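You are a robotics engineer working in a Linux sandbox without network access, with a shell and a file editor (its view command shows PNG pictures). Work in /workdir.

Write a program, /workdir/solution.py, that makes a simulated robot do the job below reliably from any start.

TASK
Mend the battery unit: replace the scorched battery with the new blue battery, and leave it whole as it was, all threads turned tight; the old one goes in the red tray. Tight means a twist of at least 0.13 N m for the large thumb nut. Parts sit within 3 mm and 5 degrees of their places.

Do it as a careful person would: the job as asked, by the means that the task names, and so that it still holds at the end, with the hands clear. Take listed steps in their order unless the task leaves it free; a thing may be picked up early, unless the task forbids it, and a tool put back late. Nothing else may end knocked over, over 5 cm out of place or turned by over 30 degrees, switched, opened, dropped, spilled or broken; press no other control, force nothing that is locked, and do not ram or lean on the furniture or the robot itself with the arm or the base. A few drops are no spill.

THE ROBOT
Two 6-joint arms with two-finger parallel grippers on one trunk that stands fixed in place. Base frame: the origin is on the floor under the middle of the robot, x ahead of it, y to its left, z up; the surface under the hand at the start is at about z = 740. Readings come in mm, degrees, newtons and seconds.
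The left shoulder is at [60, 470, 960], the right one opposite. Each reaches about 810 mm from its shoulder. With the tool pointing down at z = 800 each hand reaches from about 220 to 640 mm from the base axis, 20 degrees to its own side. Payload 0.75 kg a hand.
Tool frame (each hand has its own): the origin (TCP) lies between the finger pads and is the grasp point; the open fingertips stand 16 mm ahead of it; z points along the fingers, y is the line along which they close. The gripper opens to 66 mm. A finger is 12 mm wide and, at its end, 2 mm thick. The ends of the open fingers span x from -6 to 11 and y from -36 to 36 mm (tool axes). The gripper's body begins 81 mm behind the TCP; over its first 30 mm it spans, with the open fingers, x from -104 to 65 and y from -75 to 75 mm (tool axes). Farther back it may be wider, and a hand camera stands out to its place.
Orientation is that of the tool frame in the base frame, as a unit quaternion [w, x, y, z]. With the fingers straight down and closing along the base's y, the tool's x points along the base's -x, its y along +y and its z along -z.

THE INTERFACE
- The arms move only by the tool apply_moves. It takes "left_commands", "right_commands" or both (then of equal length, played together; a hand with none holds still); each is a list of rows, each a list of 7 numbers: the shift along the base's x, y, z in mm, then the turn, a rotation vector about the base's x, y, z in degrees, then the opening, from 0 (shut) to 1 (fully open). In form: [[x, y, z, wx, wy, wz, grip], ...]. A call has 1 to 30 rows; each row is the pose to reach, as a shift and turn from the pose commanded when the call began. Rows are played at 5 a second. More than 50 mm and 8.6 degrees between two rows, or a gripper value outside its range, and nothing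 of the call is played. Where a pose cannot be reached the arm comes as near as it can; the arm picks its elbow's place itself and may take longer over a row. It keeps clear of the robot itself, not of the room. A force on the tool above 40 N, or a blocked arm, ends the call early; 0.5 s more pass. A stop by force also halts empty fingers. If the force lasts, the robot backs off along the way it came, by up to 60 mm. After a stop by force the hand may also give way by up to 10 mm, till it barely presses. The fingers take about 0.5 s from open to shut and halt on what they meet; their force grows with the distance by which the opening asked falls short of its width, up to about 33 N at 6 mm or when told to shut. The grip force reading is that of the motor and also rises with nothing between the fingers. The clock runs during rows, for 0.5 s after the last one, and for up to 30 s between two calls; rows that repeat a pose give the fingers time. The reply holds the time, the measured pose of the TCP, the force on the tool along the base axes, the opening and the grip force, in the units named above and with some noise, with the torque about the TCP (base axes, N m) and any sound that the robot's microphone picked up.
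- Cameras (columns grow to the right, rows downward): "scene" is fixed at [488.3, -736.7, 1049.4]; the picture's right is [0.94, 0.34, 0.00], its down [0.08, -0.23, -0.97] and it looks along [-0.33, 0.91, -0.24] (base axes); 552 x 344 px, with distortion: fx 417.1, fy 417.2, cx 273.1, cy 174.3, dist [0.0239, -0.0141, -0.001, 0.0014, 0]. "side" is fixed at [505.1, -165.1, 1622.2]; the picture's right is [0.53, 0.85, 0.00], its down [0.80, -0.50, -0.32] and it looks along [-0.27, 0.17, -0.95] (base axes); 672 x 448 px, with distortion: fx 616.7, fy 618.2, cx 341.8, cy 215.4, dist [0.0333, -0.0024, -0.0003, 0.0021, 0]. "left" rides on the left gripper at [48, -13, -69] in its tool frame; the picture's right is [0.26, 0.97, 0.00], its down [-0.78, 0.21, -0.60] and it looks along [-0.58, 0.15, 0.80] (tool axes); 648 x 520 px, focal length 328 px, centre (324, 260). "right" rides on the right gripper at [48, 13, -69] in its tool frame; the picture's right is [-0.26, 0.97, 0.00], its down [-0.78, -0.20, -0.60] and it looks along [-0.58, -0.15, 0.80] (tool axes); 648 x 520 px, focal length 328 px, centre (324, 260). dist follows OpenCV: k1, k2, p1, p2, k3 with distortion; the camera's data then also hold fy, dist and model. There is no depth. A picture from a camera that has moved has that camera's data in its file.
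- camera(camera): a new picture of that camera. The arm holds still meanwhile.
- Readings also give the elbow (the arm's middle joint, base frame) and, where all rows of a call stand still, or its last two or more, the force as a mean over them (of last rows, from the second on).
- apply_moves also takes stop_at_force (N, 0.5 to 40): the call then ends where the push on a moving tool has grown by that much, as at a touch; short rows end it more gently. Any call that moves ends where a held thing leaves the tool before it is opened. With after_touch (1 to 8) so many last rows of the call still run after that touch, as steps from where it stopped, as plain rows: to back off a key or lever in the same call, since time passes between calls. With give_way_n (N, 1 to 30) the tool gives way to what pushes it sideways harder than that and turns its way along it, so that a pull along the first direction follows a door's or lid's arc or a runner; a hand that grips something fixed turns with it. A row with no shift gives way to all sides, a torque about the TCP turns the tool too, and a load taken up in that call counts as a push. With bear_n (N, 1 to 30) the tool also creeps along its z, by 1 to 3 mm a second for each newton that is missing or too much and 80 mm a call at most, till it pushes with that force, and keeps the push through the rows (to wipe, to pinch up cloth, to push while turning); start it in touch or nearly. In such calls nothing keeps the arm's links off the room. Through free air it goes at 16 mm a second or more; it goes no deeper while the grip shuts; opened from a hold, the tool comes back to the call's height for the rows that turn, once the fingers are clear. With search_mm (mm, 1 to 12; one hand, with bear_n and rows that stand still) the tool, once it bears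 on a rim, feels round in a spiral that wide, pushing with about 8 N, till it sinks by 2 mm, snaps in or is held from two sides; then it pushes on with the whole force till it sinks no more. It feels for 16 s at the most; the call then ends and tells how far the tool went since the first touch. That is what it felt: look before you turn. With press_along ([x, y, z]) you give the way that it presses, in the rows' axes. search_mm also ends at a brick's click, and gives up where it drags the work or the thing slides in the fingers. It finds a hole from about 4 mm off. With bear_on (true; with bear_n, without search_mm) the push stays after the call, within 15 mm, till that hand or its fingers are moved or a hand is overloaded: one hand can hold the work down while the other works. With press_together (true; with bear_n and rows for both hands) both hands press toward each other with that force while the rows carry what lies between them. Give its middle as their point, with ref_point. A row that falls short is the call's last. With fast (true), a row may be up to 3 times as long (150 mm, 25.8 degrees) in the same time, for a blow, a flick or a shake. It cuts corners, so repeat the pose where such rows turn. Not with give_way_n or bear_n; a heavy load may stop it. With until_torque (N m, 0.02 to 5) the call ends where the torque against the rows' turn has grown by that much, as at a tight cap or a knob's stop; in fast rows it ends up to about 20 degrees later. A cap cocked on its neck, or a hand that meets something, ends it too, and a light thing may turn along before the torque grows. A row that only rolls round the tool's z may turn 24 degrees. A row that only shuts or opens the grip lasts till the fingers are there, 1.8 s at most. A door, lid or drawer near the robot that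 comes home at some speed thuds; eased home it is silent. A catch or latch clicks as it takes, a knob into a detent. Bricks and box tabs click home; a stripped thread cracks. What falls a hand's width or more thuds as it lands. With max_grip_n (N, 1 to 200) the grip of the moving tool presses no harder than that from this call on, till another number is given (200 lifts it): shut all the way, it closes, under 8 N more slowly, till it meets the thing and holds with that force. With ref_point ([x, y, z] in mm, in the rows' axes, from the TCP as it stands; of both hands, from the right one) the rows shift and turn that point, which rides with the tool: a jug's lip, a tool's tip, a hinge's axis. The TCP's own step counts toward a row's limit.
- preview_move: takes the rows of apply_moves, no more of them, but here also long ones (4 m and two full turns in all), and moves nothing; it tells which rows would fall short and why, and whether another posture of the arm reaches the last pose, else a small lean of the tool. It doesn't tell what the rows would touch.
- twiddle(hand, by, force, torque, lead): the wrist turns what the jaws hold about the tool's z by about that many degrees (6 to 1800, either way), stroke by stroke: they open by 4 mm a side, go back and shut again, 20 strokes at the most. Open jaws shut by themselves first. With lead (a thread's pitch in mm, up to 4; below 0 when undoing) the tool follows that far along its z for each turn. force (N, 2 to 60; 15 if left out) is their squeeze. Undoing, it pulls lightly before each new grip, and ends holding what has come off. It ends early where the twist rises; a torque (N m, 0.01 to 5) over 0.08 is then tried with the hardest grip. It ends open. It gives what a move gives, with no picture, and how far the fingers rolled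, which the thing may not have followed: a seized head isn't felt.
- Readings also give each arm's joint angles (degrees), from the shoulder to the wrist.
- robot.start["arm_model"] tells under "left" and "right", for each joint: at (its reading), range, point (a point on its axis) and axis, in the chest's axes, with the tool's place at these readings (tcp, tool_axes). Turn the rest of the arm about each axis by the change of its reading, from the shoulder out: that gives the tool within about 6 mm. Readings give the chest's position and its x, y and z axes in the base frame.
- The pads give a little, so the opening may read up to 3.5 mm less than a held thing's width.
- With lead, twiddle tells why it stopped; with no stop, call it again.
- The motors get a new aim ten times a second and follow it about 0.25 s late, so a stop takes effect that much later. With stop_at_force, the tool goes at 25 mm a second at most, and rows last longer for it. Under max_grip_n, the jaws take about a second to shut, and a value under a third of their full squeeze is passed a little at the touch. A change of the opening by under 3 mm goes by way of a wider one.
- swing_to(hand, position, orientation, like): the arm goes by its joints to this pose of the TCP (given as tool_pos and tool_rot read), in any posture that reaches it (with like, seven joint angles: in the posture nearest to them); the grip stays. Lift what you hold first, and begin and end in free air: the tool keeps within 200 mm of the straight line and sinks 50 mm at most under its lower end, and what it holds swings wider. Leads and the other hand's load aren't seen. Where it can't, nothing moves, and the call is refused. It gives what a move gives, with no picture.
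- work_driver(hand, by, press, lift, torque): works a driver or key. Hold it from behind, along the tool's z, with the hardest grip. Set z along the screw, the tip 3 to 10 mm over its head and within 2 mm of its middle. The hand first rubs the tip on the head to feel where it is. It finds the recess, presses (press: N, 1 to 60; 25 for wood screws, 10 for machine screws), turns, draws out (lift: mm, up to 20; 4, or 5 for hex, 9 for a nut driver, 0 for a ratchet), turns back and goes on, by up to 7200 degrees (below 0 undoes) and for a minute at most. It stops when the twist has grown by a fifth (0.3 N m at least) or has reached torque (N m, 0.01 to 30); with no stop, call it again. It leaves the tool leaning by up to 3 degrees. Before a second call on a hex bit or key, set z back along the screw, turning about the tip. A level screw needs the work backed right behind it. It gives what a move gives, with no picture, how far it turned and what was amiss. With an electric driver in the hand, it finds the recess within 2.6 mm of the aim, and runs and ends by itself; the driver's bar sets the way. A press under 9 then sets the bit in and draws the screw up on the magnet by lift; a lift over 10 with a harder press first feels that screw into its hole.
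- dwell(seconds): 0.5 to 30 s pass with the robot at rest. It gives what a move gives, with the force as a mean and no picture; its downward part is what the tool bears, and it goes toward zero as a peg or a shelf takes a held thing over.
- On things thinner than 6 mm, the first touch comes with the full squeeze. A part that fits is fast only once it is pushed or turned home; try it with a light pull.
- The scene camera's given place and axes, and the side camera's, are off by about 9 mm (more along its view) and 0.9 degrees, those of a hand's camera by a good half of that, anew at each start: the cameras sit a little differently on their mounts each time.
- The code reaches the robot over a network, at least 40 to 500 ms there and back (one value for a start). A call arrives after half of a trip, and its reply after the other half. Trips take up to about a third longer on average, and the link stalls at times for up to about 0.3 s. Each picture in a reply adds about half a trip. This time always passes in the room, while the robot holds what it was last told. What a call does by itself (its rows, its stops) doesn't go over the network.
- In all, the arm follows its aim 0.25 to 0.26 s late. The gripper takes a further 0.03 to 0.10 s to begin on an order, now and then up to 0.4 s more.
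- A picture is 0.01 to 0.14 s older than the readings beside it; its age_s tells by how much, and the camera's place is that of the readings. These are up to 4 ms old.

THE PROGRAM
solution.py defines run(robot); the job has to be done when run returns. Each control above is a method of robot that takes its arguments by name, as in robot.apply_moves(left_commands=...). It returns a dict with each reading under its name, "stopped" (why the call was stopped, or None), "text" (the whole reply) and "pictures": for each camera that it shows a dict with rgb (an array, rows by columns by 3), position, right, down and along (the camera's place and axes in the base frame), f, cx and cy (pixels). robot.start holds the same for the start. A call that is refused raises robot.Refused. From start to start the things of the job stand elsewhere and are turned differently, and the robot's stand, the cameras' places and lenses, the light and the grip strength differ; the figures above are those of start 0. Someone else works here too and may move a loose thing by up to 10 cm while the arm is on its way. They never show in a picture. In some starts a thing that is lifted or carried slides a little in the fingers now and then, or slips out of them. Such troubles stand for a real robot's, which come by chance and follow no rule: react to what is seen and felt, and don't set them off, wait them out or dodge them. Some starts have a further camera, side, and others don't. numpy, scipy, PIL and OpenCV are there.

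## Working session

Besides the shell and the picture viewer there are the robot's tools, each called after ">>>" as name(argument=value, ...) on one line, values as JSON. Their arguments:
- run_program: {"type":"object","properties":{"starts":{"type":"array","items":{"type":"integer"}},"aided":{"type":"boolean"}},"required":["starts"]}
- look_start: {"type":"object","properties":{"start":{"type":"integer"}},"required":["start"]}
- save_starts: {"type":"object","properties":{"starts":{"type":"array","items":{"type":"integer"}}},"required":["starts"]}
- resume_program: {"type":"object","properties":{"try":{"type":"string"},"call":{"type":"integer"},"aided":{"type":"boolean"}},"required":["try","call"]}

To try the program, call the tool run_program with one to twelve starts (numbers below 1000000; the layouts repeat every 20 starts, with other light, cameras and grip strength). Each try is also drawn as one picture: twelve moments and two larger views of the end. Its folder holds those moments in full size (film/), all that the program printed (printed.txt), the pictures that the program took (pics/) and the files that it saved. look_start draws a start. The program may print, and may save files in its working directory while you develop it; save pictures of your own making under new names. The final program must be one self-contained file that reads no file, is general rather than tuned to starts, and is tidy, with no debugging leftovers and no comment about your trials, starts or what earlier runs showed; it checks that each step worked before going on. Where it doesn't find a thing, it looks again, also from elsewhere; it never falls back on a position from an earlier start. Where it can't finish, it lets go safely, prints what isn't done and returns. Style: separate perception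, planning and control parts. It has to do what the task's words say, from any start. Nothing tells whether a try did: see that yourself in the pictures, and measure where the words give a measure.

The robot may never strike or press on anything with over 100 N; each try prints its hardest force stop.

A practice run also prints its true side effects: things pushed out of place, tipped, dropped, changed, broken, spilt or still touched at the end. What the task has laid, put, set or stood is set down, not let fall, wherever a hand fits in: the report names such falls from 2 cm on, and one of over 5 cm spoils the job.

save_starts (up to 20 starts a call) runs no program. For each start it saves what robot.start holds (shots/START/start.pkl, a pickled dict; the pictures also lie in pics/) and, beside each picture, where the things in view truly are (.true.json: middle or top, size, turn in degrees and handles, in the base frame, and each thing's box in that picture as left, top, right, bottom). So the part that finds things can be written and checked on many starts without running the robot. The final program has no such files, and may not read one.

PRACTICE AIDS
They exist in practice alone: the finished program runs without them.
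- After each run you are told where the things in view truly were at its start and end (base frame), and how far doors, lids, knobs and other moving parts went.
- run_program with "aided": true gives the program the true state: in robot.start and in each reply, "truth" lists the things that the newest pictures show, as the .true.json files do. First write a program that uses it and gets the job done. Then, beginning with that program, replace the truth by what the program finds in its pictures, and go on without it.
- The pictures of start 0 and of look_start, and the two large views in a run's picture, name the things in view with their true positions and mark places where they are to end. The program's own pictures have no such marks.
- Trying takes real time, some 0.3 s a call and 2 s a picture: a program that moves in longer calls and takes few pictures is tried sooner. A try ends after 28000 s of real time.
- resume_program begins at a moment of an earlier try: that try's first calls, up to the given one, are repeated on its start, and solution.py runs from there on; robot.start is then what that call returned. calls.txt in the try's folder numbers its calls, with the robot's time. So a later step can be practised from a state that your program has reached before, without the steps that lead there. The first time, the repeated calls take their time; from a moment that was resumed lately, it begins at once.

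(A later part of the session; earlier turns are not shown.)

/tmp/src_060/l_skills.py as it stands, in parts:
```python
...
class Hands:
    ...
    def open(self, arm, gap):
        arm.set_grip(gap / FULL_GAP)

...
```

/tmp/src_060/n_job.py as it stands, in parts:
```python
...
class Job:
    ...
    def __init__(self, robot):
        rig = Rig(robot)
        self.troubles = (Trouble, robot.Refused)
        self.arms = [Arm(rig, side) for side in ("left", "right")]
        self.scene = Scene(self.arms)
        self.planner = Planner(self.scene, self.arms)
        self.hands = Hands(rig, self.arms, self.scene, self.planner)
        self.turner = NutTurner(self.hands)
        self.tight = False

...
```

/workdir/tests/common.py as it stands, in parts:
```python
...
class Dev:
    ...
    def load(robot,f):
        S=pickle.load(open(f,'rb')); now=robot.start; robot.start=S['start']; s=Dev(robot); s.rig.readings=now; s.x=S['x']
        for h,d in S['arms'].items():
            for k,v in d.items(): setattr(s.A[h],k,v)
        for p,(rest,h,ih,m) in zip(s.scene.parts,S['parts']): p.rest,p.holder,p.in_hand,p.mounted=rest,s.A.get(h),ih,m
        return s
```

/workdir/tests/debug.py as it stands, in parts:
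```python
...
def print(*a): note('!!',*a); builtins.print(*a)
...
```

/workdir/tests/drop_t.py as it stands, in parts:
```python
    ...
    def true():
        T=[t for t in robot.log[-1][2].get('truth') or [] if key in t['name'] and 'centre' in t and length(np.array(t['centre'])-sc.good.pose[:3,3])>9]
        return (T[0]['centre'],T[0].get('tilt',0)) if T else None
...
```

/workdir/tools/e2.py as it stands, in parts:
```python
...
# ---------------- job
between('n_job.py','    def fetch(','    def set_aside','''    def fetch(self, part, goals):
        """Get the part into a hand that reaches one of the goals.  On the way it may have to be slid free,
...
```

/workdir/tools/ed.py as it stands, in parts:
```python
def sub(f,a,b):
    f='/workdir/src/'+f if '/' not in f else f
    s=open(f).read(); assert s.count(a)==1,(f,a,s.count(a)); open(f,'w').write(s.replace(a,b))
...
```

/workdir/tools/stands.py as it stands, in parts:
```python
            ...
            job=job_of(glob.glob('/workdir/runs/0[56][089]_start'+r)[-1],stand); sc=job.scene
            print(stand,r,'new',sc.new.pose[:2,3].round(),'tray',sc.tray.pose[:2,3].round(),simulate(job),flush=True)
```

```bash
cd /workdir/tools; sed -i 's/,flush=True)/)/' stands.py; timeout 550 python3 stands.py 40,53,46,51 465,60 465,-90 415,-90 315,-90 315,60 365,110 365,-140 265,10 2>&1 | tail -40
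```

```text
(465, 60) 40 new [472. 198.] tray [ 400. -147.] sp27 nutL p barL p scoL p scoR t newL f barL f nutL f
(465, 60) 53 new [361. 187.] tray [ 419. -104.] sp28 nutL p barL p scoL p scoR t newL f barL f nutL f
(465, 60) 46 new [543. 275.] tray [ 384. -146.] sp28 nutL p barL p scoL p scoR t newL f barL f nutL f
(465, 60) 51 new [512. 271.] tray [427. -97.] sp27 nutL p barL p scoL p scoR t newL f barL f nutL f
(465, -90) 40 new [472.  48.] tray [ 400. -297.] sp48 nutR p barR p scoR t newL p newR f barR f nutR f
(465, -90) 53 new [361.  37.] tray [ 419. -254.] sp48 nutR p barR p scoR t newL p newR f barR f nutR f
(465, -90) 46 new [543. 125.] tray [ 384. -296.] sp48 nutR p barR p scoR t newL p newR f barR f nutR f
(465, -90) 51 new [512. 121.] tray [ 427. -247.] sp48 nutR p barR p scoR t newL p newR f barR f nutR f
(415, -90) 40 new [422.  48.] tray [ 350. -297.] sp84 nutR p barR p scoR t newL p newR f barR f nutR f
(415, -90) 53 new [311.  37.] tray [ 369. -254.] sp83 nutR p barR p scoR t newR f barR f nutR f
(415, -90) 46 new [493. 125.] tray [ 334. -296.] sp84 nutR p barR p scoR t newL p newR f barR f nutR f
(415, -90) 51 new [462. 121.] tray [ 377. -247.] sp84 nutR p barR p scoR t newL p newR f barR f nutR f
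(315, -90) 40 new [322.  48.] tray [ 250. -297.] sp146 nutR p barR p scoR t newL p newR f barR f nutR f
(315, -90) 53 new [211.  37.] tray [ 269. -254.] sp146 nutR p barR p scoR t newL p!3057 newR!2652 f barR f nutR f
(315, -90) 46 new [393. 125.] tray [ 234. -296.] sp146 nutR p barR p scoR t newL p newR f barR f nutR f
(315, -90) 51 new [362. 121.] tray [ 277. -247.] sp146 nutR p barR p scoR t newL p newR f barR f nutR f
(315, 60) 40 new [322. 198.] tray [ 250. -147.] sp121 nutL p barL p scoR t newL f barL f nutL f
(315, 60) 53 new [211. 187.] tray [ 269. -104.] sp121 nutL p barL p scoR t newL p newL f barL f nutL f
(315, 60) 46 new [393. 275.] tray [ 234. -146.] sp121 nutL p barL p scoR t newL f barL f nutL f
(315, 60) 51 new [362. 271.] tray [277. -97.] sp121 nutL p barL p scoR t newL f barL f nutL f
(365, 110) 40 new [372. 248.] tray [300. -97.] sp132 nutL p barL p scoL p scoR t newL f barL f nutL f
(365, 110) 53 new [261. 237.] tray [319. -54.] sp132 nutL p barL p scoL t newL f barL f nutL f
(365, 110) 46 new [443. 325.] tray [284. -96.] sp132 nutL p barL p scoL p scoR t newL f barL f nutL f
(365, 110) 51 new [412. 321.] tray [327. -47.] sp132 nutL p barL p scoL t newL f barL f nutL f
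(365, -140) 40 new [372.  -2.] tray [ 300. -347.] sp154 nutR p barR p scoR t newR f barR f nutR f
(365, -140) 53 new [261. -13.] tray [ 319. -304.] sp154 nutR p barR p scoR t newR f barR f nutR f
(365, -140) 46 new [443.  75.] tray [ 284. -346.] sp154 nutR p barR p scoR t newL p newR f barR f nutR f
(365, -140) 51 new [412.  71.] tray [ 327. -297.] sp154 nutR p barR p scoR t newL p newR f barR f nutR f
(265, 10) 40 new [272. 148.] tray [ 200. -197.] sp100 nutL p barR p FAIL no hand can bring the scorched battery to its place
(265, 10) 53 new [161. 137.] tray [ 219. -154.] sp100 nutL p barL p scoR t drag FAIL no drag
(265, 10) 46 new [343. 225.] tray [ 184. -196.] sp100 nutL p barR p FAIL no hand can bring the scorched battery to its place
(265, 10) 51 new [312. 221.] tray [ 227. -147.] sp100 nutL p barL p scoR t newL f barL f nutL f
```

```bash
cd /workdir; cat src/h_plan.py
```

```text
# ======================================================================================
# Planning: which hand takes a part how, and where it sets it down
# ======================================================================================

Grip = namedtuple("Grip", "width opening poses")    # poses: of the tool, in the part's frame
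Goals = namedtuple("Goals", "poses costs exact")    # poses that a part may end in; exact ones need a square grasp
Move = namedtuple("Move", "cost arm grasp goal")


def turned(p, yaws):
    return np.array([p @ level_pose(0, 0, 0, yaw) for yaw in yaws])


def platform_clearance(tools):
    """How far these tool poses are from those that the robot refuses for the sake of its platform."""
    x, _, z = (tools[:, :3, 3] + tools[:, :3, :3] @ HAND_MIDDLE).T
    narrow = (tools[:, 0, 0] < 0) & (np.abs(tools[:, 0, 1]) < 0.15)
    return x - np.where(narrow, np.interp(z, *KEEP_OFF_NARROW), np.interp(z, *KEEP_OFF))


class Planner:
    """Costs are in mm of detour that would be worth making to avoid something."""

    RELAY, STRETCHED, BLOCKED = 250.0, 500.0, 2000.0
    CLEARANCE = 9.0
    MOST_ROLL = 163.0
    TIPPING = 30.0    # a part on its side that is set down so slanted falls upright

    def __init__(self, scene, arms):
        self.scene, self.bench, self.arms = scene, scene.bench, arms
        self.misses = []    # tool poses at which a grasp has failed

    def grip(self, part):
        """A battery is taken near one end, where the finger passes the stud.  The nut is taken a little
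        farther in than the TCP, which lies near the pads' edge."""
        if part is self.scene.nut:
            yaws = range(0, 360, 180 if part.lying == ON_SIDE else 45)
            height = 13 if part.lying == UPRIGHT else 12
            return Grip(22.4, 44.0, [hand_pose((0, 0, height), yaw) @ pose((-1.6, 0, 0)) for yaw in yaws])
        if part is self.scene.bar:
            width = 2 * part.half[0] - 0.6
            return Grip(width, width + 14.6, [hand_pose((0, 0, 12.5), yaw) @ pose((-3, 0, 0)) for yaw in (-90, 90)])
        width = 2 * part.half[1] - 0.7
        height, opening = (TIP_Z, width + 9.7) if part.mounted else (13.0, width + 12.7)
        return Grip(width, opening, [hand_pose((0, 0, height), yaw) @ pose((-19, 0, 0)) for yaw in (0, 180)])

    def _leaning_grasps(self, part):
        """The grasps, with the hand leaning to either side about the fingers' pads."""
        pad = pose((np.mean(TIP_X), 0, TIP_Z - 4))
        return [(grasp @ nudged(pad, (0, 0, 0, 0, lean, 0)) @ inverse(pad), abs(lean))
                for grasp in self.grip(part).poses for lean in (-32, -16, 16, 32)]

    def _fingertips(self, part, back=0.0):
        return np.array([finger_corner(side, self.grip(part).opening, back, near, True)
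                         for near in (0, 1) for side in (-1, 1)])

    def _cost(self, arm, part, tools):
        """How ill each of these tool poses suits the arm when it works on the part."""
        def placed(points):
            return np.einsum("nij,pj->npi", tools[:, :3, :3], points) + tools[:, None, :3, 3]

        def strikes(points, margin, depth):
            return (BENCH + self.scene.tops(points, margin, skip=part) > points[..., 2] + depth).any(1)

        spare, roll, off_platform = arm.spare_reach(tools), np.abs(arm.roll_at(tools)), platform_clearance(tools)
        tilt = np.degrees(np.arccos(np.clip(-tools[:, 2, 2], -1, 1)))
        corners = placed(HAND_CORNERS)
        knuckles = placed(np.concatenate([knuckle_corners(side, self.grip(part).opening) for side in (-1, 1)]))
        blocked = (strikes(placed(self._fingertips(part)), 2.0, 5.0) | strikes(knuckles, 5.0, -2.0)
                   | (spare < 2) | arm.shoulder_spent(tools))
        grazing = strikes(placed(self._fingertips(part, 16)), 0.0, 0.0)
        low_over_clutter = (self.bench.cluttered(corners) * np.maximum(BENCH + 140 - corners[..., 2], 0)).sum(1)
        at_bulk = ((self.bench.headroom(knuckles) < 5) & (knuckles[..., 2] < BENCH + 140)).any(1)
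        cost = (2 * np.maximum(50 - spare, 0) + self.STRETCHED * (spare < 20) + 0.5 * np.maximum(roll - 120, 0)
                + 2 * tilt + self.BLOCKED * blocked + 60 * grazing + low_over_clutter / 2
                + self.STRETCHED * (ramp(off_platform, 16, 0) + at_bulk))
        if tilt.max() > 10:
            cost += self.BLOCKED / 2 * strikes(np.concatenate([corners, knuckles], 1), 30.0, -12.0)
        for miss in self.misses:
            near = np.linalg.norm(tools[:, :3, 3] - miss[:3, 3], axis=1) < 12
            cost += self.BLOCKED / 2 * (near & (np.abs(tools - miss)[:, :3, :3].max((1, 2)) < 0.4))
        return np.where((spare < -15) | (roll > self.MOST_ROLL) | (tilt > 38) | (off_platform < 3), np.inf, cost)

    def seat(self, part):
        poses = turned(self.scene.seat(part), range(0, 360, 90 if part is self.scene.nut else 180))
        return Goals(poses, np.zeros(len(poses)), True)

    def tray(self):
        """In the middle of the tray, and lengthwise if the arm can."""
        yaws = np.arange(0, 360, 15)
        middle = self.scene.tray.pose @ pose((0, 0, TRAY_WALL - TRAY_HALF[2] + self.scene.old.half[2]))
        return Goals(turned(middle, yaws), 0.5 * np.abs(wrap(yaws, 180)), False)

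    def _footprints(self, part, poses):
        """Points under the part, and under the fingers that open beside it, for each pose."""
        body = plan_grid((0, 0), part.half, part.half[:2].min() - 0.01, 0.0).reshape(-1, 3)
        ends = part.half * [(x, y, 0) for x in (-1, 1) for y in (-1, 1)]
        tips = [carry(grasp, self._fingertips(part)) for grasp in self.grip(part).poses[:4]]
        points = np.concatenate([body, ends] + tips)
        return np.einsum("nij,pj->npi", poses[:, :3, :3], points) + poses[:, None, :3, 3]

    def room(self, part, poses):
        return self.bench.room(self._footprints(part, poses), skip=part).min(1)

    @staticmethod
    def _slanted(part, rotation):
        """The step from lying flat on the bench to standing on one edge with this slant."""
        return pose((0, 0, np.abs(rotation[2]) @ part.half - part.half[2]), rotation)

    def parking(self, part, onward):
        """Free places on the bench from which some hand can take the part on to its goals."""
        scene = self.scene
        places = plan_grid(scene.case.pose[:2, 3], (220, 340), 10.0, BENCH + part.half[2]).reshape(-1, 3)
        places = places[self.bench.room(places, skip=part) > part.half[:2].min() + 8]
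        yaws = yaw_of(part.pose) + np.arange(0, 360, 90 if part is scene.nut else 30)
        poses = np.tile(turned(np.eye(4), yaws), (len(places), 1, 1))
        poses[:, :3, 3] = np.repeat(places, len(yaws), 0)
        room = self.room(part, poses)
        poses, room = poses[room > 8], room[room > 8]
        costs = 0.4 * np.linalg.norm(poses[:, :2, 3] - scene.case.pose[:2, 3], axis=1) + 4 * np.maximum(26 - room, 0)
        costs += 6 * np.maximum(90 - self.bench.headroom(poses[:, :3, 3]), 0)
        if part in (scene.nut, scene.bar):    # leave free what both hands reach
            tools = np.tile(hand_pose((0, 0, 0)), (*self._footprints(part, poses).shape[:2], 1, 1))
            tools[..., :3, 3] = self._footprints(part, poses)
            costs += 500 * np.all([arm.spare_reach(tools) > 20 for arm in self.arms], 0).mean(1)
        if part is scene.nut:    # it rolls if it is let fall
            costs += 1.5 * np.maximum(self.bench.front + 90 - poses[:, 0, 3], 0)
        costs += np.min([self._cost(arm, part, poses @ grasp)
                         + (self._cost(arm, part, onward.poses @ grasp) + onward.costs).min()
                         for arm in self.arms for grasp in self.grip(part).poses[::len(self.grip(part).poses) // 2]], 0)
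        level = poses
        if part.lying == ON_SIDE:
            poses = level @ self._slanted(part, turn(-self.TIPPING * part.hinge))
        if part.holder and tilt_of(part.in_hand) > 12:    # at worst it is set down as it hangs
            hanging = hand_pose((0, 0, 0)) @ part.in_hand
            hanging = turn((0, 0, -yaw_of(hanging))) @ hanging[:3, :3]
            poses = np.concatenate([poses, level @ self._slanted(part, hanging)])
            costs = np.r_[costs, costs + self.STRETCHED]
        return Goals(poses[np.isfinite(costs)], costs[np.isfinite(costs)], False)

    def _grasps(self, part, square):
        """The ways to take the part, with their costs, the best first."""
        def rated(grasps):
            return [(self._cost(arm, part, (part.pose @ grasp)[None])[0] + lean, arm, grasp)
                    for arm in self.arms for grasp, lean in grasps]

        if part.holder:
            return [(0.0, part.holder, inverse(part.in_hand))]
        ways = rated([(grasp, 0) for grasp in self.grip(part).poses])
        if not square and not part.mounted and (part.perched or part.lying != UPRIGHT
                                                or min(cost for cost, _, _ in ways) > self.RELAY / 2):
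            ways += rated(self._leaning_grasps(part))
        return sorted(ways, key=lambda way: way[0])

    def hemmed_in(self, part):
        """Whether the fingers find no room beside the part, or the hand none above it."""
        return not part.mounted and self._grasps(part, False)[0][0] >= self.BLOCKED

    def choose(self, part, goals):
        """The best way to bring the part to one of the goals; its cost is infinite if there is none."""
        best = Move(np.inf, None, None, None)
        for first, arm, grasp in self._grasps(part, goals.exact)[:24]:
            if len(goals.poses) and first + goals.costs.min() < best.cost:
                tools = goals.poses @ grasp
                rolling = np.abs(arm.roll_at(tools) - arm.roll_at(part.pose @ grasp))
                costs = first + goals.costs + self._cost(arm, part, tools) + 0.15 * rolling
                if costs.min() < best.cost:
                    best = Move(costs.min(), arm, grasp, goals.poses[costs.argmin()])
        return best

    def next_move(self, part, goals):
        """The first move toward the goals, and whether it only hands the part on by way of the bench."""
        if goals.exact and (part.perched or part.lying != UPRIGHT):
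            return self.choose(part, self.parking(part, goals)), True
        direct = self.choose(part, goals)
        if direct.cost > self.RELAY:
            relay = self.choose(part, self.parking(part, goals))
            if relay.cost + self.RELAY < direct.cost:
                return relay, True
        return direct, False

    def drag(self, part):
        """The move by which the shut fingertips slide a part toward where it is easier to take."""
        shifts = 40 * ring_outline(np.zeros(3), 1.0, "dark").points
        goals = np.array([pose(shift) @ part.pose for shift in shifts])
        body = carry(part.pose, plan_grid((0, 0), 0.8 * part.half, 4.0, 0.0)).reshape(-1, 3)
        foot = part.pose[2, 3] - part.half[2] - BENCH
        hindered = sum((self.scene.tops(body + share * shifts[:, None], 0.0, skip=part) > foot + 5).sum(1)
                       for share in (0.25, 0.5, 1.0))
        room = self.bench.room(body + shifts[:, None], skip=part).mean(1)
        taking = np.min([self._cost(arm, part, goals @ grasp)
                         for arm in self.arms for grasp in self.grip(part).poses], 0)
        goal = goals[np.argmin(hindered - room + 0.02 * np.minimum(taking, 2 * self.BLOCKED))]
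        top = part.pose[:3, 3] + (0, 0, part.half[2] + TIP_Z)
        arm, tool = self._best_tool(part, lambda yaw: hand_pose(top, yaw) @ pose((-np.mean(TIP_X), 0, 0)))
        return Move(self._cost(arm, part, tool[None])[0], arm, inverse(part.pose) @ tool, goal)

    def _best_tool(self, part, tool_at):
        """The arm, and the turn of the hand, that suit best."""
        tools = np.array([tool_at(yaw) for yaw in range(0, 360, 45)])
        costs = np.array([np.minimum(self._cost(arm, part, tools), 4 * self.BLOCKED)
                          + 0.2 * np.abs(arm.roll_at(tools)) - 0.1 * arm.spare_reach(tools) for arm in self.arms])
        a, k = np.unravel_index(costs.argmin(), costs.shape)
        return self.arms[a], tools[k]

    def in_reach(self, place):
        return any(arm.spare_reach(hand_pose(place)) > -40 for arm in self.arms)

    def close_view(self, part, place):
        """The arm and the tool's pose from which the camera sees a place closely and aslant."""
        height = max(self.scene.tops(place, 75.0, skip=part) + 32, self.scene.tops(place, 5.0, skip=part) + 62)
        return self._best_tool(part, lambda yaw: hand_pose((*place[:2], BENCH + height), yaw) @ pose((20, 0, 0)))

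    def lookouts(self, arm, place):
        """Poses from which the camera sees the bench all round a place."""
        return [arm.within_reach(hand_pose((place[0] + ahead, place[1], BENCH + 160))) for ahead in (-25, 45, -95)]

    def meeting(self, giver, taker, part):
        """For passing a part that is upside down: the giver's tool pose, level and toward the other arm,
        and the grasp on the part's true top that keeps the taker's fingers farthest from the giver's."""
        side = np.sign(giver.kinematics.shoulder[1])
        place = (self.scene.case.pose[0, 3] - 30, 0.0, BENCH + 170)
        tool = pose(place, turn((-90 * side, 0, 0))) @ hand_pose((0, 0, 0))
        lying, part.lying = part.lying, UPRIGHT
        grasps, part.lying = self.grip(part).poses, lying
        tips = np.array([(np.mean(TIP_X), y, TIP_Z) for y in (-part.half[1], part.half[1])])

        def worth(grasp):
            between = part.in_hand @ part.body @ grasp
            apart = np.linalg.norm(carry(between, tips)[:, None] - tips, axis=2).min()
            return min(apart, 12.0) - 0.05 * abs(taker.posture(tool @ between)[5])

        return tool, max(grasps, key=worth)

    def route(self, part, goal):
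        """Tool poses that carry the held part to above the goal, no higher than need be.  The part is
        turned at the start, as far as the wrist allows there."""
        start, radius = part.pose, length(part.half[:2])
        places = np.linspace(start[:2, 3], goal[:2, 3], int(length(goal[:2, 3] - start[:2, 3]) / 22) + 2)
        tops = np.maximum(self.scene.tops(places, radius + 22, skip=part), 2 * TRAY_HALF[2])
        tops = np.where(self.bench.cluttered(places) > 0.2, np.maximum(tops, STUD_TOP), tops)
        if abs(wrap(yaw_of(goal) - yaw_of(start))) > 30:
            tops[0] = max(tops[0], STUD_TOP)
        heights = BENCH + tops + self.CLEARANCE + max(np.abs(p[2, :3]) @ part.half for p in (start, goal))
        grasp = inverse(part.in_hand)
        poses = np.array([pose((*place, z), goal[:3, :3]) for place, z in zip(places, heights)])
        rolls = part.holder.roll_at(poses @ grasp)
        rolls = rolls[-1] + wrap(rolls - rolls[-1])
        excesses = rolls - np.clip(rolls, -self.MOST_ROLL, self.MOST_ROLL)
        poses = [raised(start, heights[0] - start[2, 3])] + [moved(p, np.r_[np.zeros(5), -excess])
                                                             for p, excess in zip(poses, excesses)]
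        return [p @ grasp for p in poses]

    def viewpoints(self, arm, wide):
        """High places on the arm's own side; from each the camera sees a strip across the bench."""
        side = np.sign(arm.kinematics.shoulder[1])
        places = ((260, 340), (380, 340), (500, 300)) if wide else ((230, 140), (330, 140), (430, 140))
        return [arm.within_reach(hand_pose((x, side * y, BENCH + 350)), 30) for x, y in places]

    def resting_place(self, arm):
        return hand_pose((300.0, 330.0 * np.sign(arm.kinematics.shoulder[1]), BENCH + 260))
```

```bash
cd /workdir; ls shots | head -50 | tr '\n' ' '; echo; ls shots/$(ls shots | head -1) shots/$(ls shots | head -1)/pics; python3 - <<'E'
import json,glob
f=sorted(glob.glob('/workdir/shots/*/**/*.true.json',recursive=True))[0]
print(f); print(open(f).read()[:1500])
E
```

```text
0 1 10 11 12 13 14 15 16 17 18 19 2 3 4 5 6 7 8 9 
shots/0:
pics
start.pkl

shots/0/pics:
000_left.json
000_left.png
000_left.true.json
000_right.json
000_right.png
000_right.true.json
000_scene.json
000_scene.png
000_scene.true.json
000_side.json
000_side.png
000_side.true.json
/workdir/shots/0/pics/000_left.true.json
{"time_s": 0.0, "things": [{"name": "blue battery", "centre": [415.0, 44.0, 763.0], "size": [37.0, 68.0, 19.0], "yaw": -90.0, "tilt": 0, "foot_top_z": [754.0, 773.0], "box": [147, 51, 203, 153]}, {"name": "blue battery", "centre": [423.0, 148.0, 749.0], "size": [37.0, 68.0, 19.0], "yaw": -24.0, "tilt": 0, "foot_top_z": [740.0, 759.0], "box": [264, 96, 348, 175]}, {"name": "yellow clamp bar", "centre": [415.0, 10.0, 778.0], "size": [148.0, 28.0, 10.0], "yaw": -90.0, "tilt": 0, "foot_top_z": [773.0, 783.0], "box": [0, 53, 228, 141]}, {"name": "large thumb nut", "centre": [415.0, 10.0, 789.0], "size": [24.0, 24.0, 12.0], "yaw":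 -90.0, "tilt": 0, "foot_top_z": [783.0, 795.0], "box": [93, 83, 136, 123]}, {"name": "scorched battery", "centre": [415.0, -24.0, 763.0], "size": [37.0, 68.0, 19.0], "yaw": -90.0, "tilt": 0, "foot_top_z": [754.0, 773.0], "box": [43, 28, 118, 136]}, {"name": "red tray", "top": [347.0, -196.0, 744.0], "size": [96.0, 116.0], "yaw": -94.0}, {"name": "battery unit case", "centre": [415.0, 10.0, 765.0], "size": [152.0, 100.0, 50.0], "yaw": -90.0, "tilt": 0, "foot_top_z": [740.0, 790.0], "box": [3, 0, 240, 174]}, {"name": "insulating tape", "centre": [545.0, 90.0, 749.0], "size": [62.0, 62.0, 19.0], "yaw": -90.0, "tilt": 0, "foot_top_z": [740.0, 759.0], "box": [202, 211, 264, 269]}, {"name": "small screw", "centre": [599.0, 179.0, 756.0], "size": [6.0, 5.0, 11.0], "yaw": 70.0, "tilt": 83, "foot_top_z": [752.0, 760.0]}, {"name": "small screw", "centre": [611.0, 2
```

```bash
cd /workdir; ls runs | tail -15; ls runs/$(ls runs | tail -1); python3 - <<'E'
import json,glob
for s in range(20):
    d={}
    for f in glob.glob(f'/workdir/shots/{s}/pics/*.true.json'):
        for t in json.load(open(f))['things']:
            if t['name'] in('battery unit case','red tray'): d[t['name']]=(t.get('centre') or t.get('top'))[:2],t['yaw']
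            if t['name']=='blue battery' and t['centre'][2]<755: d['new']=t['centre'][:2]
    print(s,d.get('battery unit case'),d.get('red tray'),d.get('new'))
E
```

```text
059_start43
059_start45
059_start51
060_start46
060_start47
060_start48
060_start50
060_start52
060_start53
060_start54
060_start55
060_start56
060_start57
060_start64
060_start69
calls.txt
film
film.png
log.pkl
notes.txt
pics
printed.txt
snap_114.pkl
snap_136.pkl
snap_164.pkl
snap_17.pkl
snap_217.pkl
snap_240.pkl
snap_270.pkl
snap_95.pkl
solution.py
0 ([415.0, 10.0], -90.0) ([347.0, -196.0], -94.0) [423.0, 148.0]
1 ([415.0, 10.0], -90.0) ([360.0, -160.0], -110.0) [421.0, 207.0]
2 ([415.0, 10.0], -90.0) ([398.0, -155.0], -83.0) [325.0, 168.0]
3 ([365.0, -40.0], -90.0) ([330.0, -222.0], -96.0) [390.0, 198.0]
4 ([465.0, -40.0], -90.0) ([470.0, -200.0], -102.0) [481.0, 212.0]
5 ([315.0, 10.0], -90.0) ([301.0, -187.0], -92.0) [306.0, 151.0]
6 ([365.0, -90.0], -90.0) ([284.0, -294.0], -88.0) [443.0, 124.0]
7 ([365.0, -90.0], -90.0) ([305.0, -258.0], -115.0) [395.0, 75.0]
8 ([365.0, -40.0], -90.0) ([331.0, -219.0], -76.0) [335.0, 160.0]
9 ([465.0, -40.0], -90.0) ([472.0, -204.0], -85.0) [366.0, 151.0]
10 ([415.0, 10.0], -90.0) ([383.0, -196.0], -88.0) [472.0, 211.0]
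11 ([465.0, -40.0], -90.0) ([423.0, -196.0], -84.0) [515.0, 169.0]
12 ([315.0, 10.0], -90.0) ([314.0, -181.0], -82.0) [323.0, 245.0]
13 ([365.0, 10.0], -90.0) ([317.0, -153.0], -103.0) [261.0, 137.0]
14 ([365.0, -90.0], -90.0) ([393.0, -262.0], -92.0) [336.0, 43.0]
15 ([315.0, 10.0], -90.0) ([303.0, -174.0], -97.0) [344.0, 179.0]
16 ([315.0, 10.0], -90.0) ([287.0, -163.0], -74.0) [253.0, 198.0]
17 ([365.0, 60.0], -90.0) ([354.0, -121.0], -92.0) [405.0, 315.0]
18 ([415.0, 10.0], -90.0) ([382.0, -140.0], -89.0) [426.0, 186.0]
19 ([415.0, 60.0], -90.0) ([392.0, -107.0], -84.0) [301.0, 214.0]
```

```bash
cd /workdir/tools; python3 - <<'E'
from ed import *
sub('n_job.py','''self.troubles = (Trouble, robot.Refused)''','''self.troubles = (Trouble, robot.Refused, ValueError, cv2.error)    # the last two: a picture that gives no fit''')
E
cd /workdir; python3 tools/build.py final; awk 'length>120' solution.py; wc -l solution.py; python3 -m py_compile solution.py; grep -n -i "truth\|dbg\|pickle\|open(" solution.py | head -20; sed -n 1,60p solution.py; python3 -m pyflakes solution.py 2>&1 | head
```

```text
2522 solution.py
1878:    def open(self, arm, gap):
1920:                self.open(arm, FULL_GAP)
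2028:        self.open(arm, arm.gap + 12)
2121:            self.open(taker, FULL_GAP)
2123:        self.open(giver, giver.gap + 14)
2137:            self.open(taker, self.planner.grip(part).opening + 6)
2290:        self.hands.open(arm, self.hands.planner.grip(self.nut).opening)
2478:                self.hands.open(arm, max(arm.gap + 12, 42))
"""Mend the battery unit: take off the thumb nut and the clamp bar, swap the scorched battery
for the new one, then put the bar back and turn the nut tight.

Lengths are in mm and angles in degrees; a pose is a 4 x 4 matrix.  The arms are soft and their
readings are some degrees off, so every grasp and every fit is aimed with the hand's own camera.
"""
from collections import Counter, namedtuple
from functools import cached_property

import cv2
import numpy as np
from scipy.spatial import ConvexHull
from scipy.spatial.transform import Rotation


# ======================================================================================
# Geometry
# ======================================================================================

def turn(vector):
    """Rotation matrix of a rotation vector."""
    return cv2.Rodrigues(np.radians(np.array(vector, float)))[0]


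def turn_vector(matrix):
    return Rotation.from_matrix(matrix[:3, :3]).as_rotvec(degrees=True)


def pose(position=(0, 0, 0), rotation=np.eye(3)):
    result = np.eye(4)
    result[:3, :3], result[:3, 3] = rotation, position
    return result


def level_pose(x, y, z, yaw=0.0):
    return pose((x, y, z), turn((0, 0, yaw)))


def hand_pose(position, yaw=0.0):
    """The tool pointing straight down; at yaw 0 it closes along y with its camera toward -x."""
    return pose(position, turn((0, 0, yaw)) @ np.diag([-1.0, 1.0, -1.0]))


def inverse(p):
    return np.linalg.inv(p)


def carry(p, points):
    """Points of the frame p, in the frame that p is given in."""
    return np.asarray(points, float) @ p[:3, :3].T + p[:3, 3]


def nudged(p, step):
    """The pose after a shift and a turn (six numbers) along its own axes."""
    return p @ pose(step[:3], turn(step[3:]))


def offset(start, end):
    """The step that takes start to end by nudged()."""
    between = inverse(start) @ end
python3.13: No module named pyflakes
```

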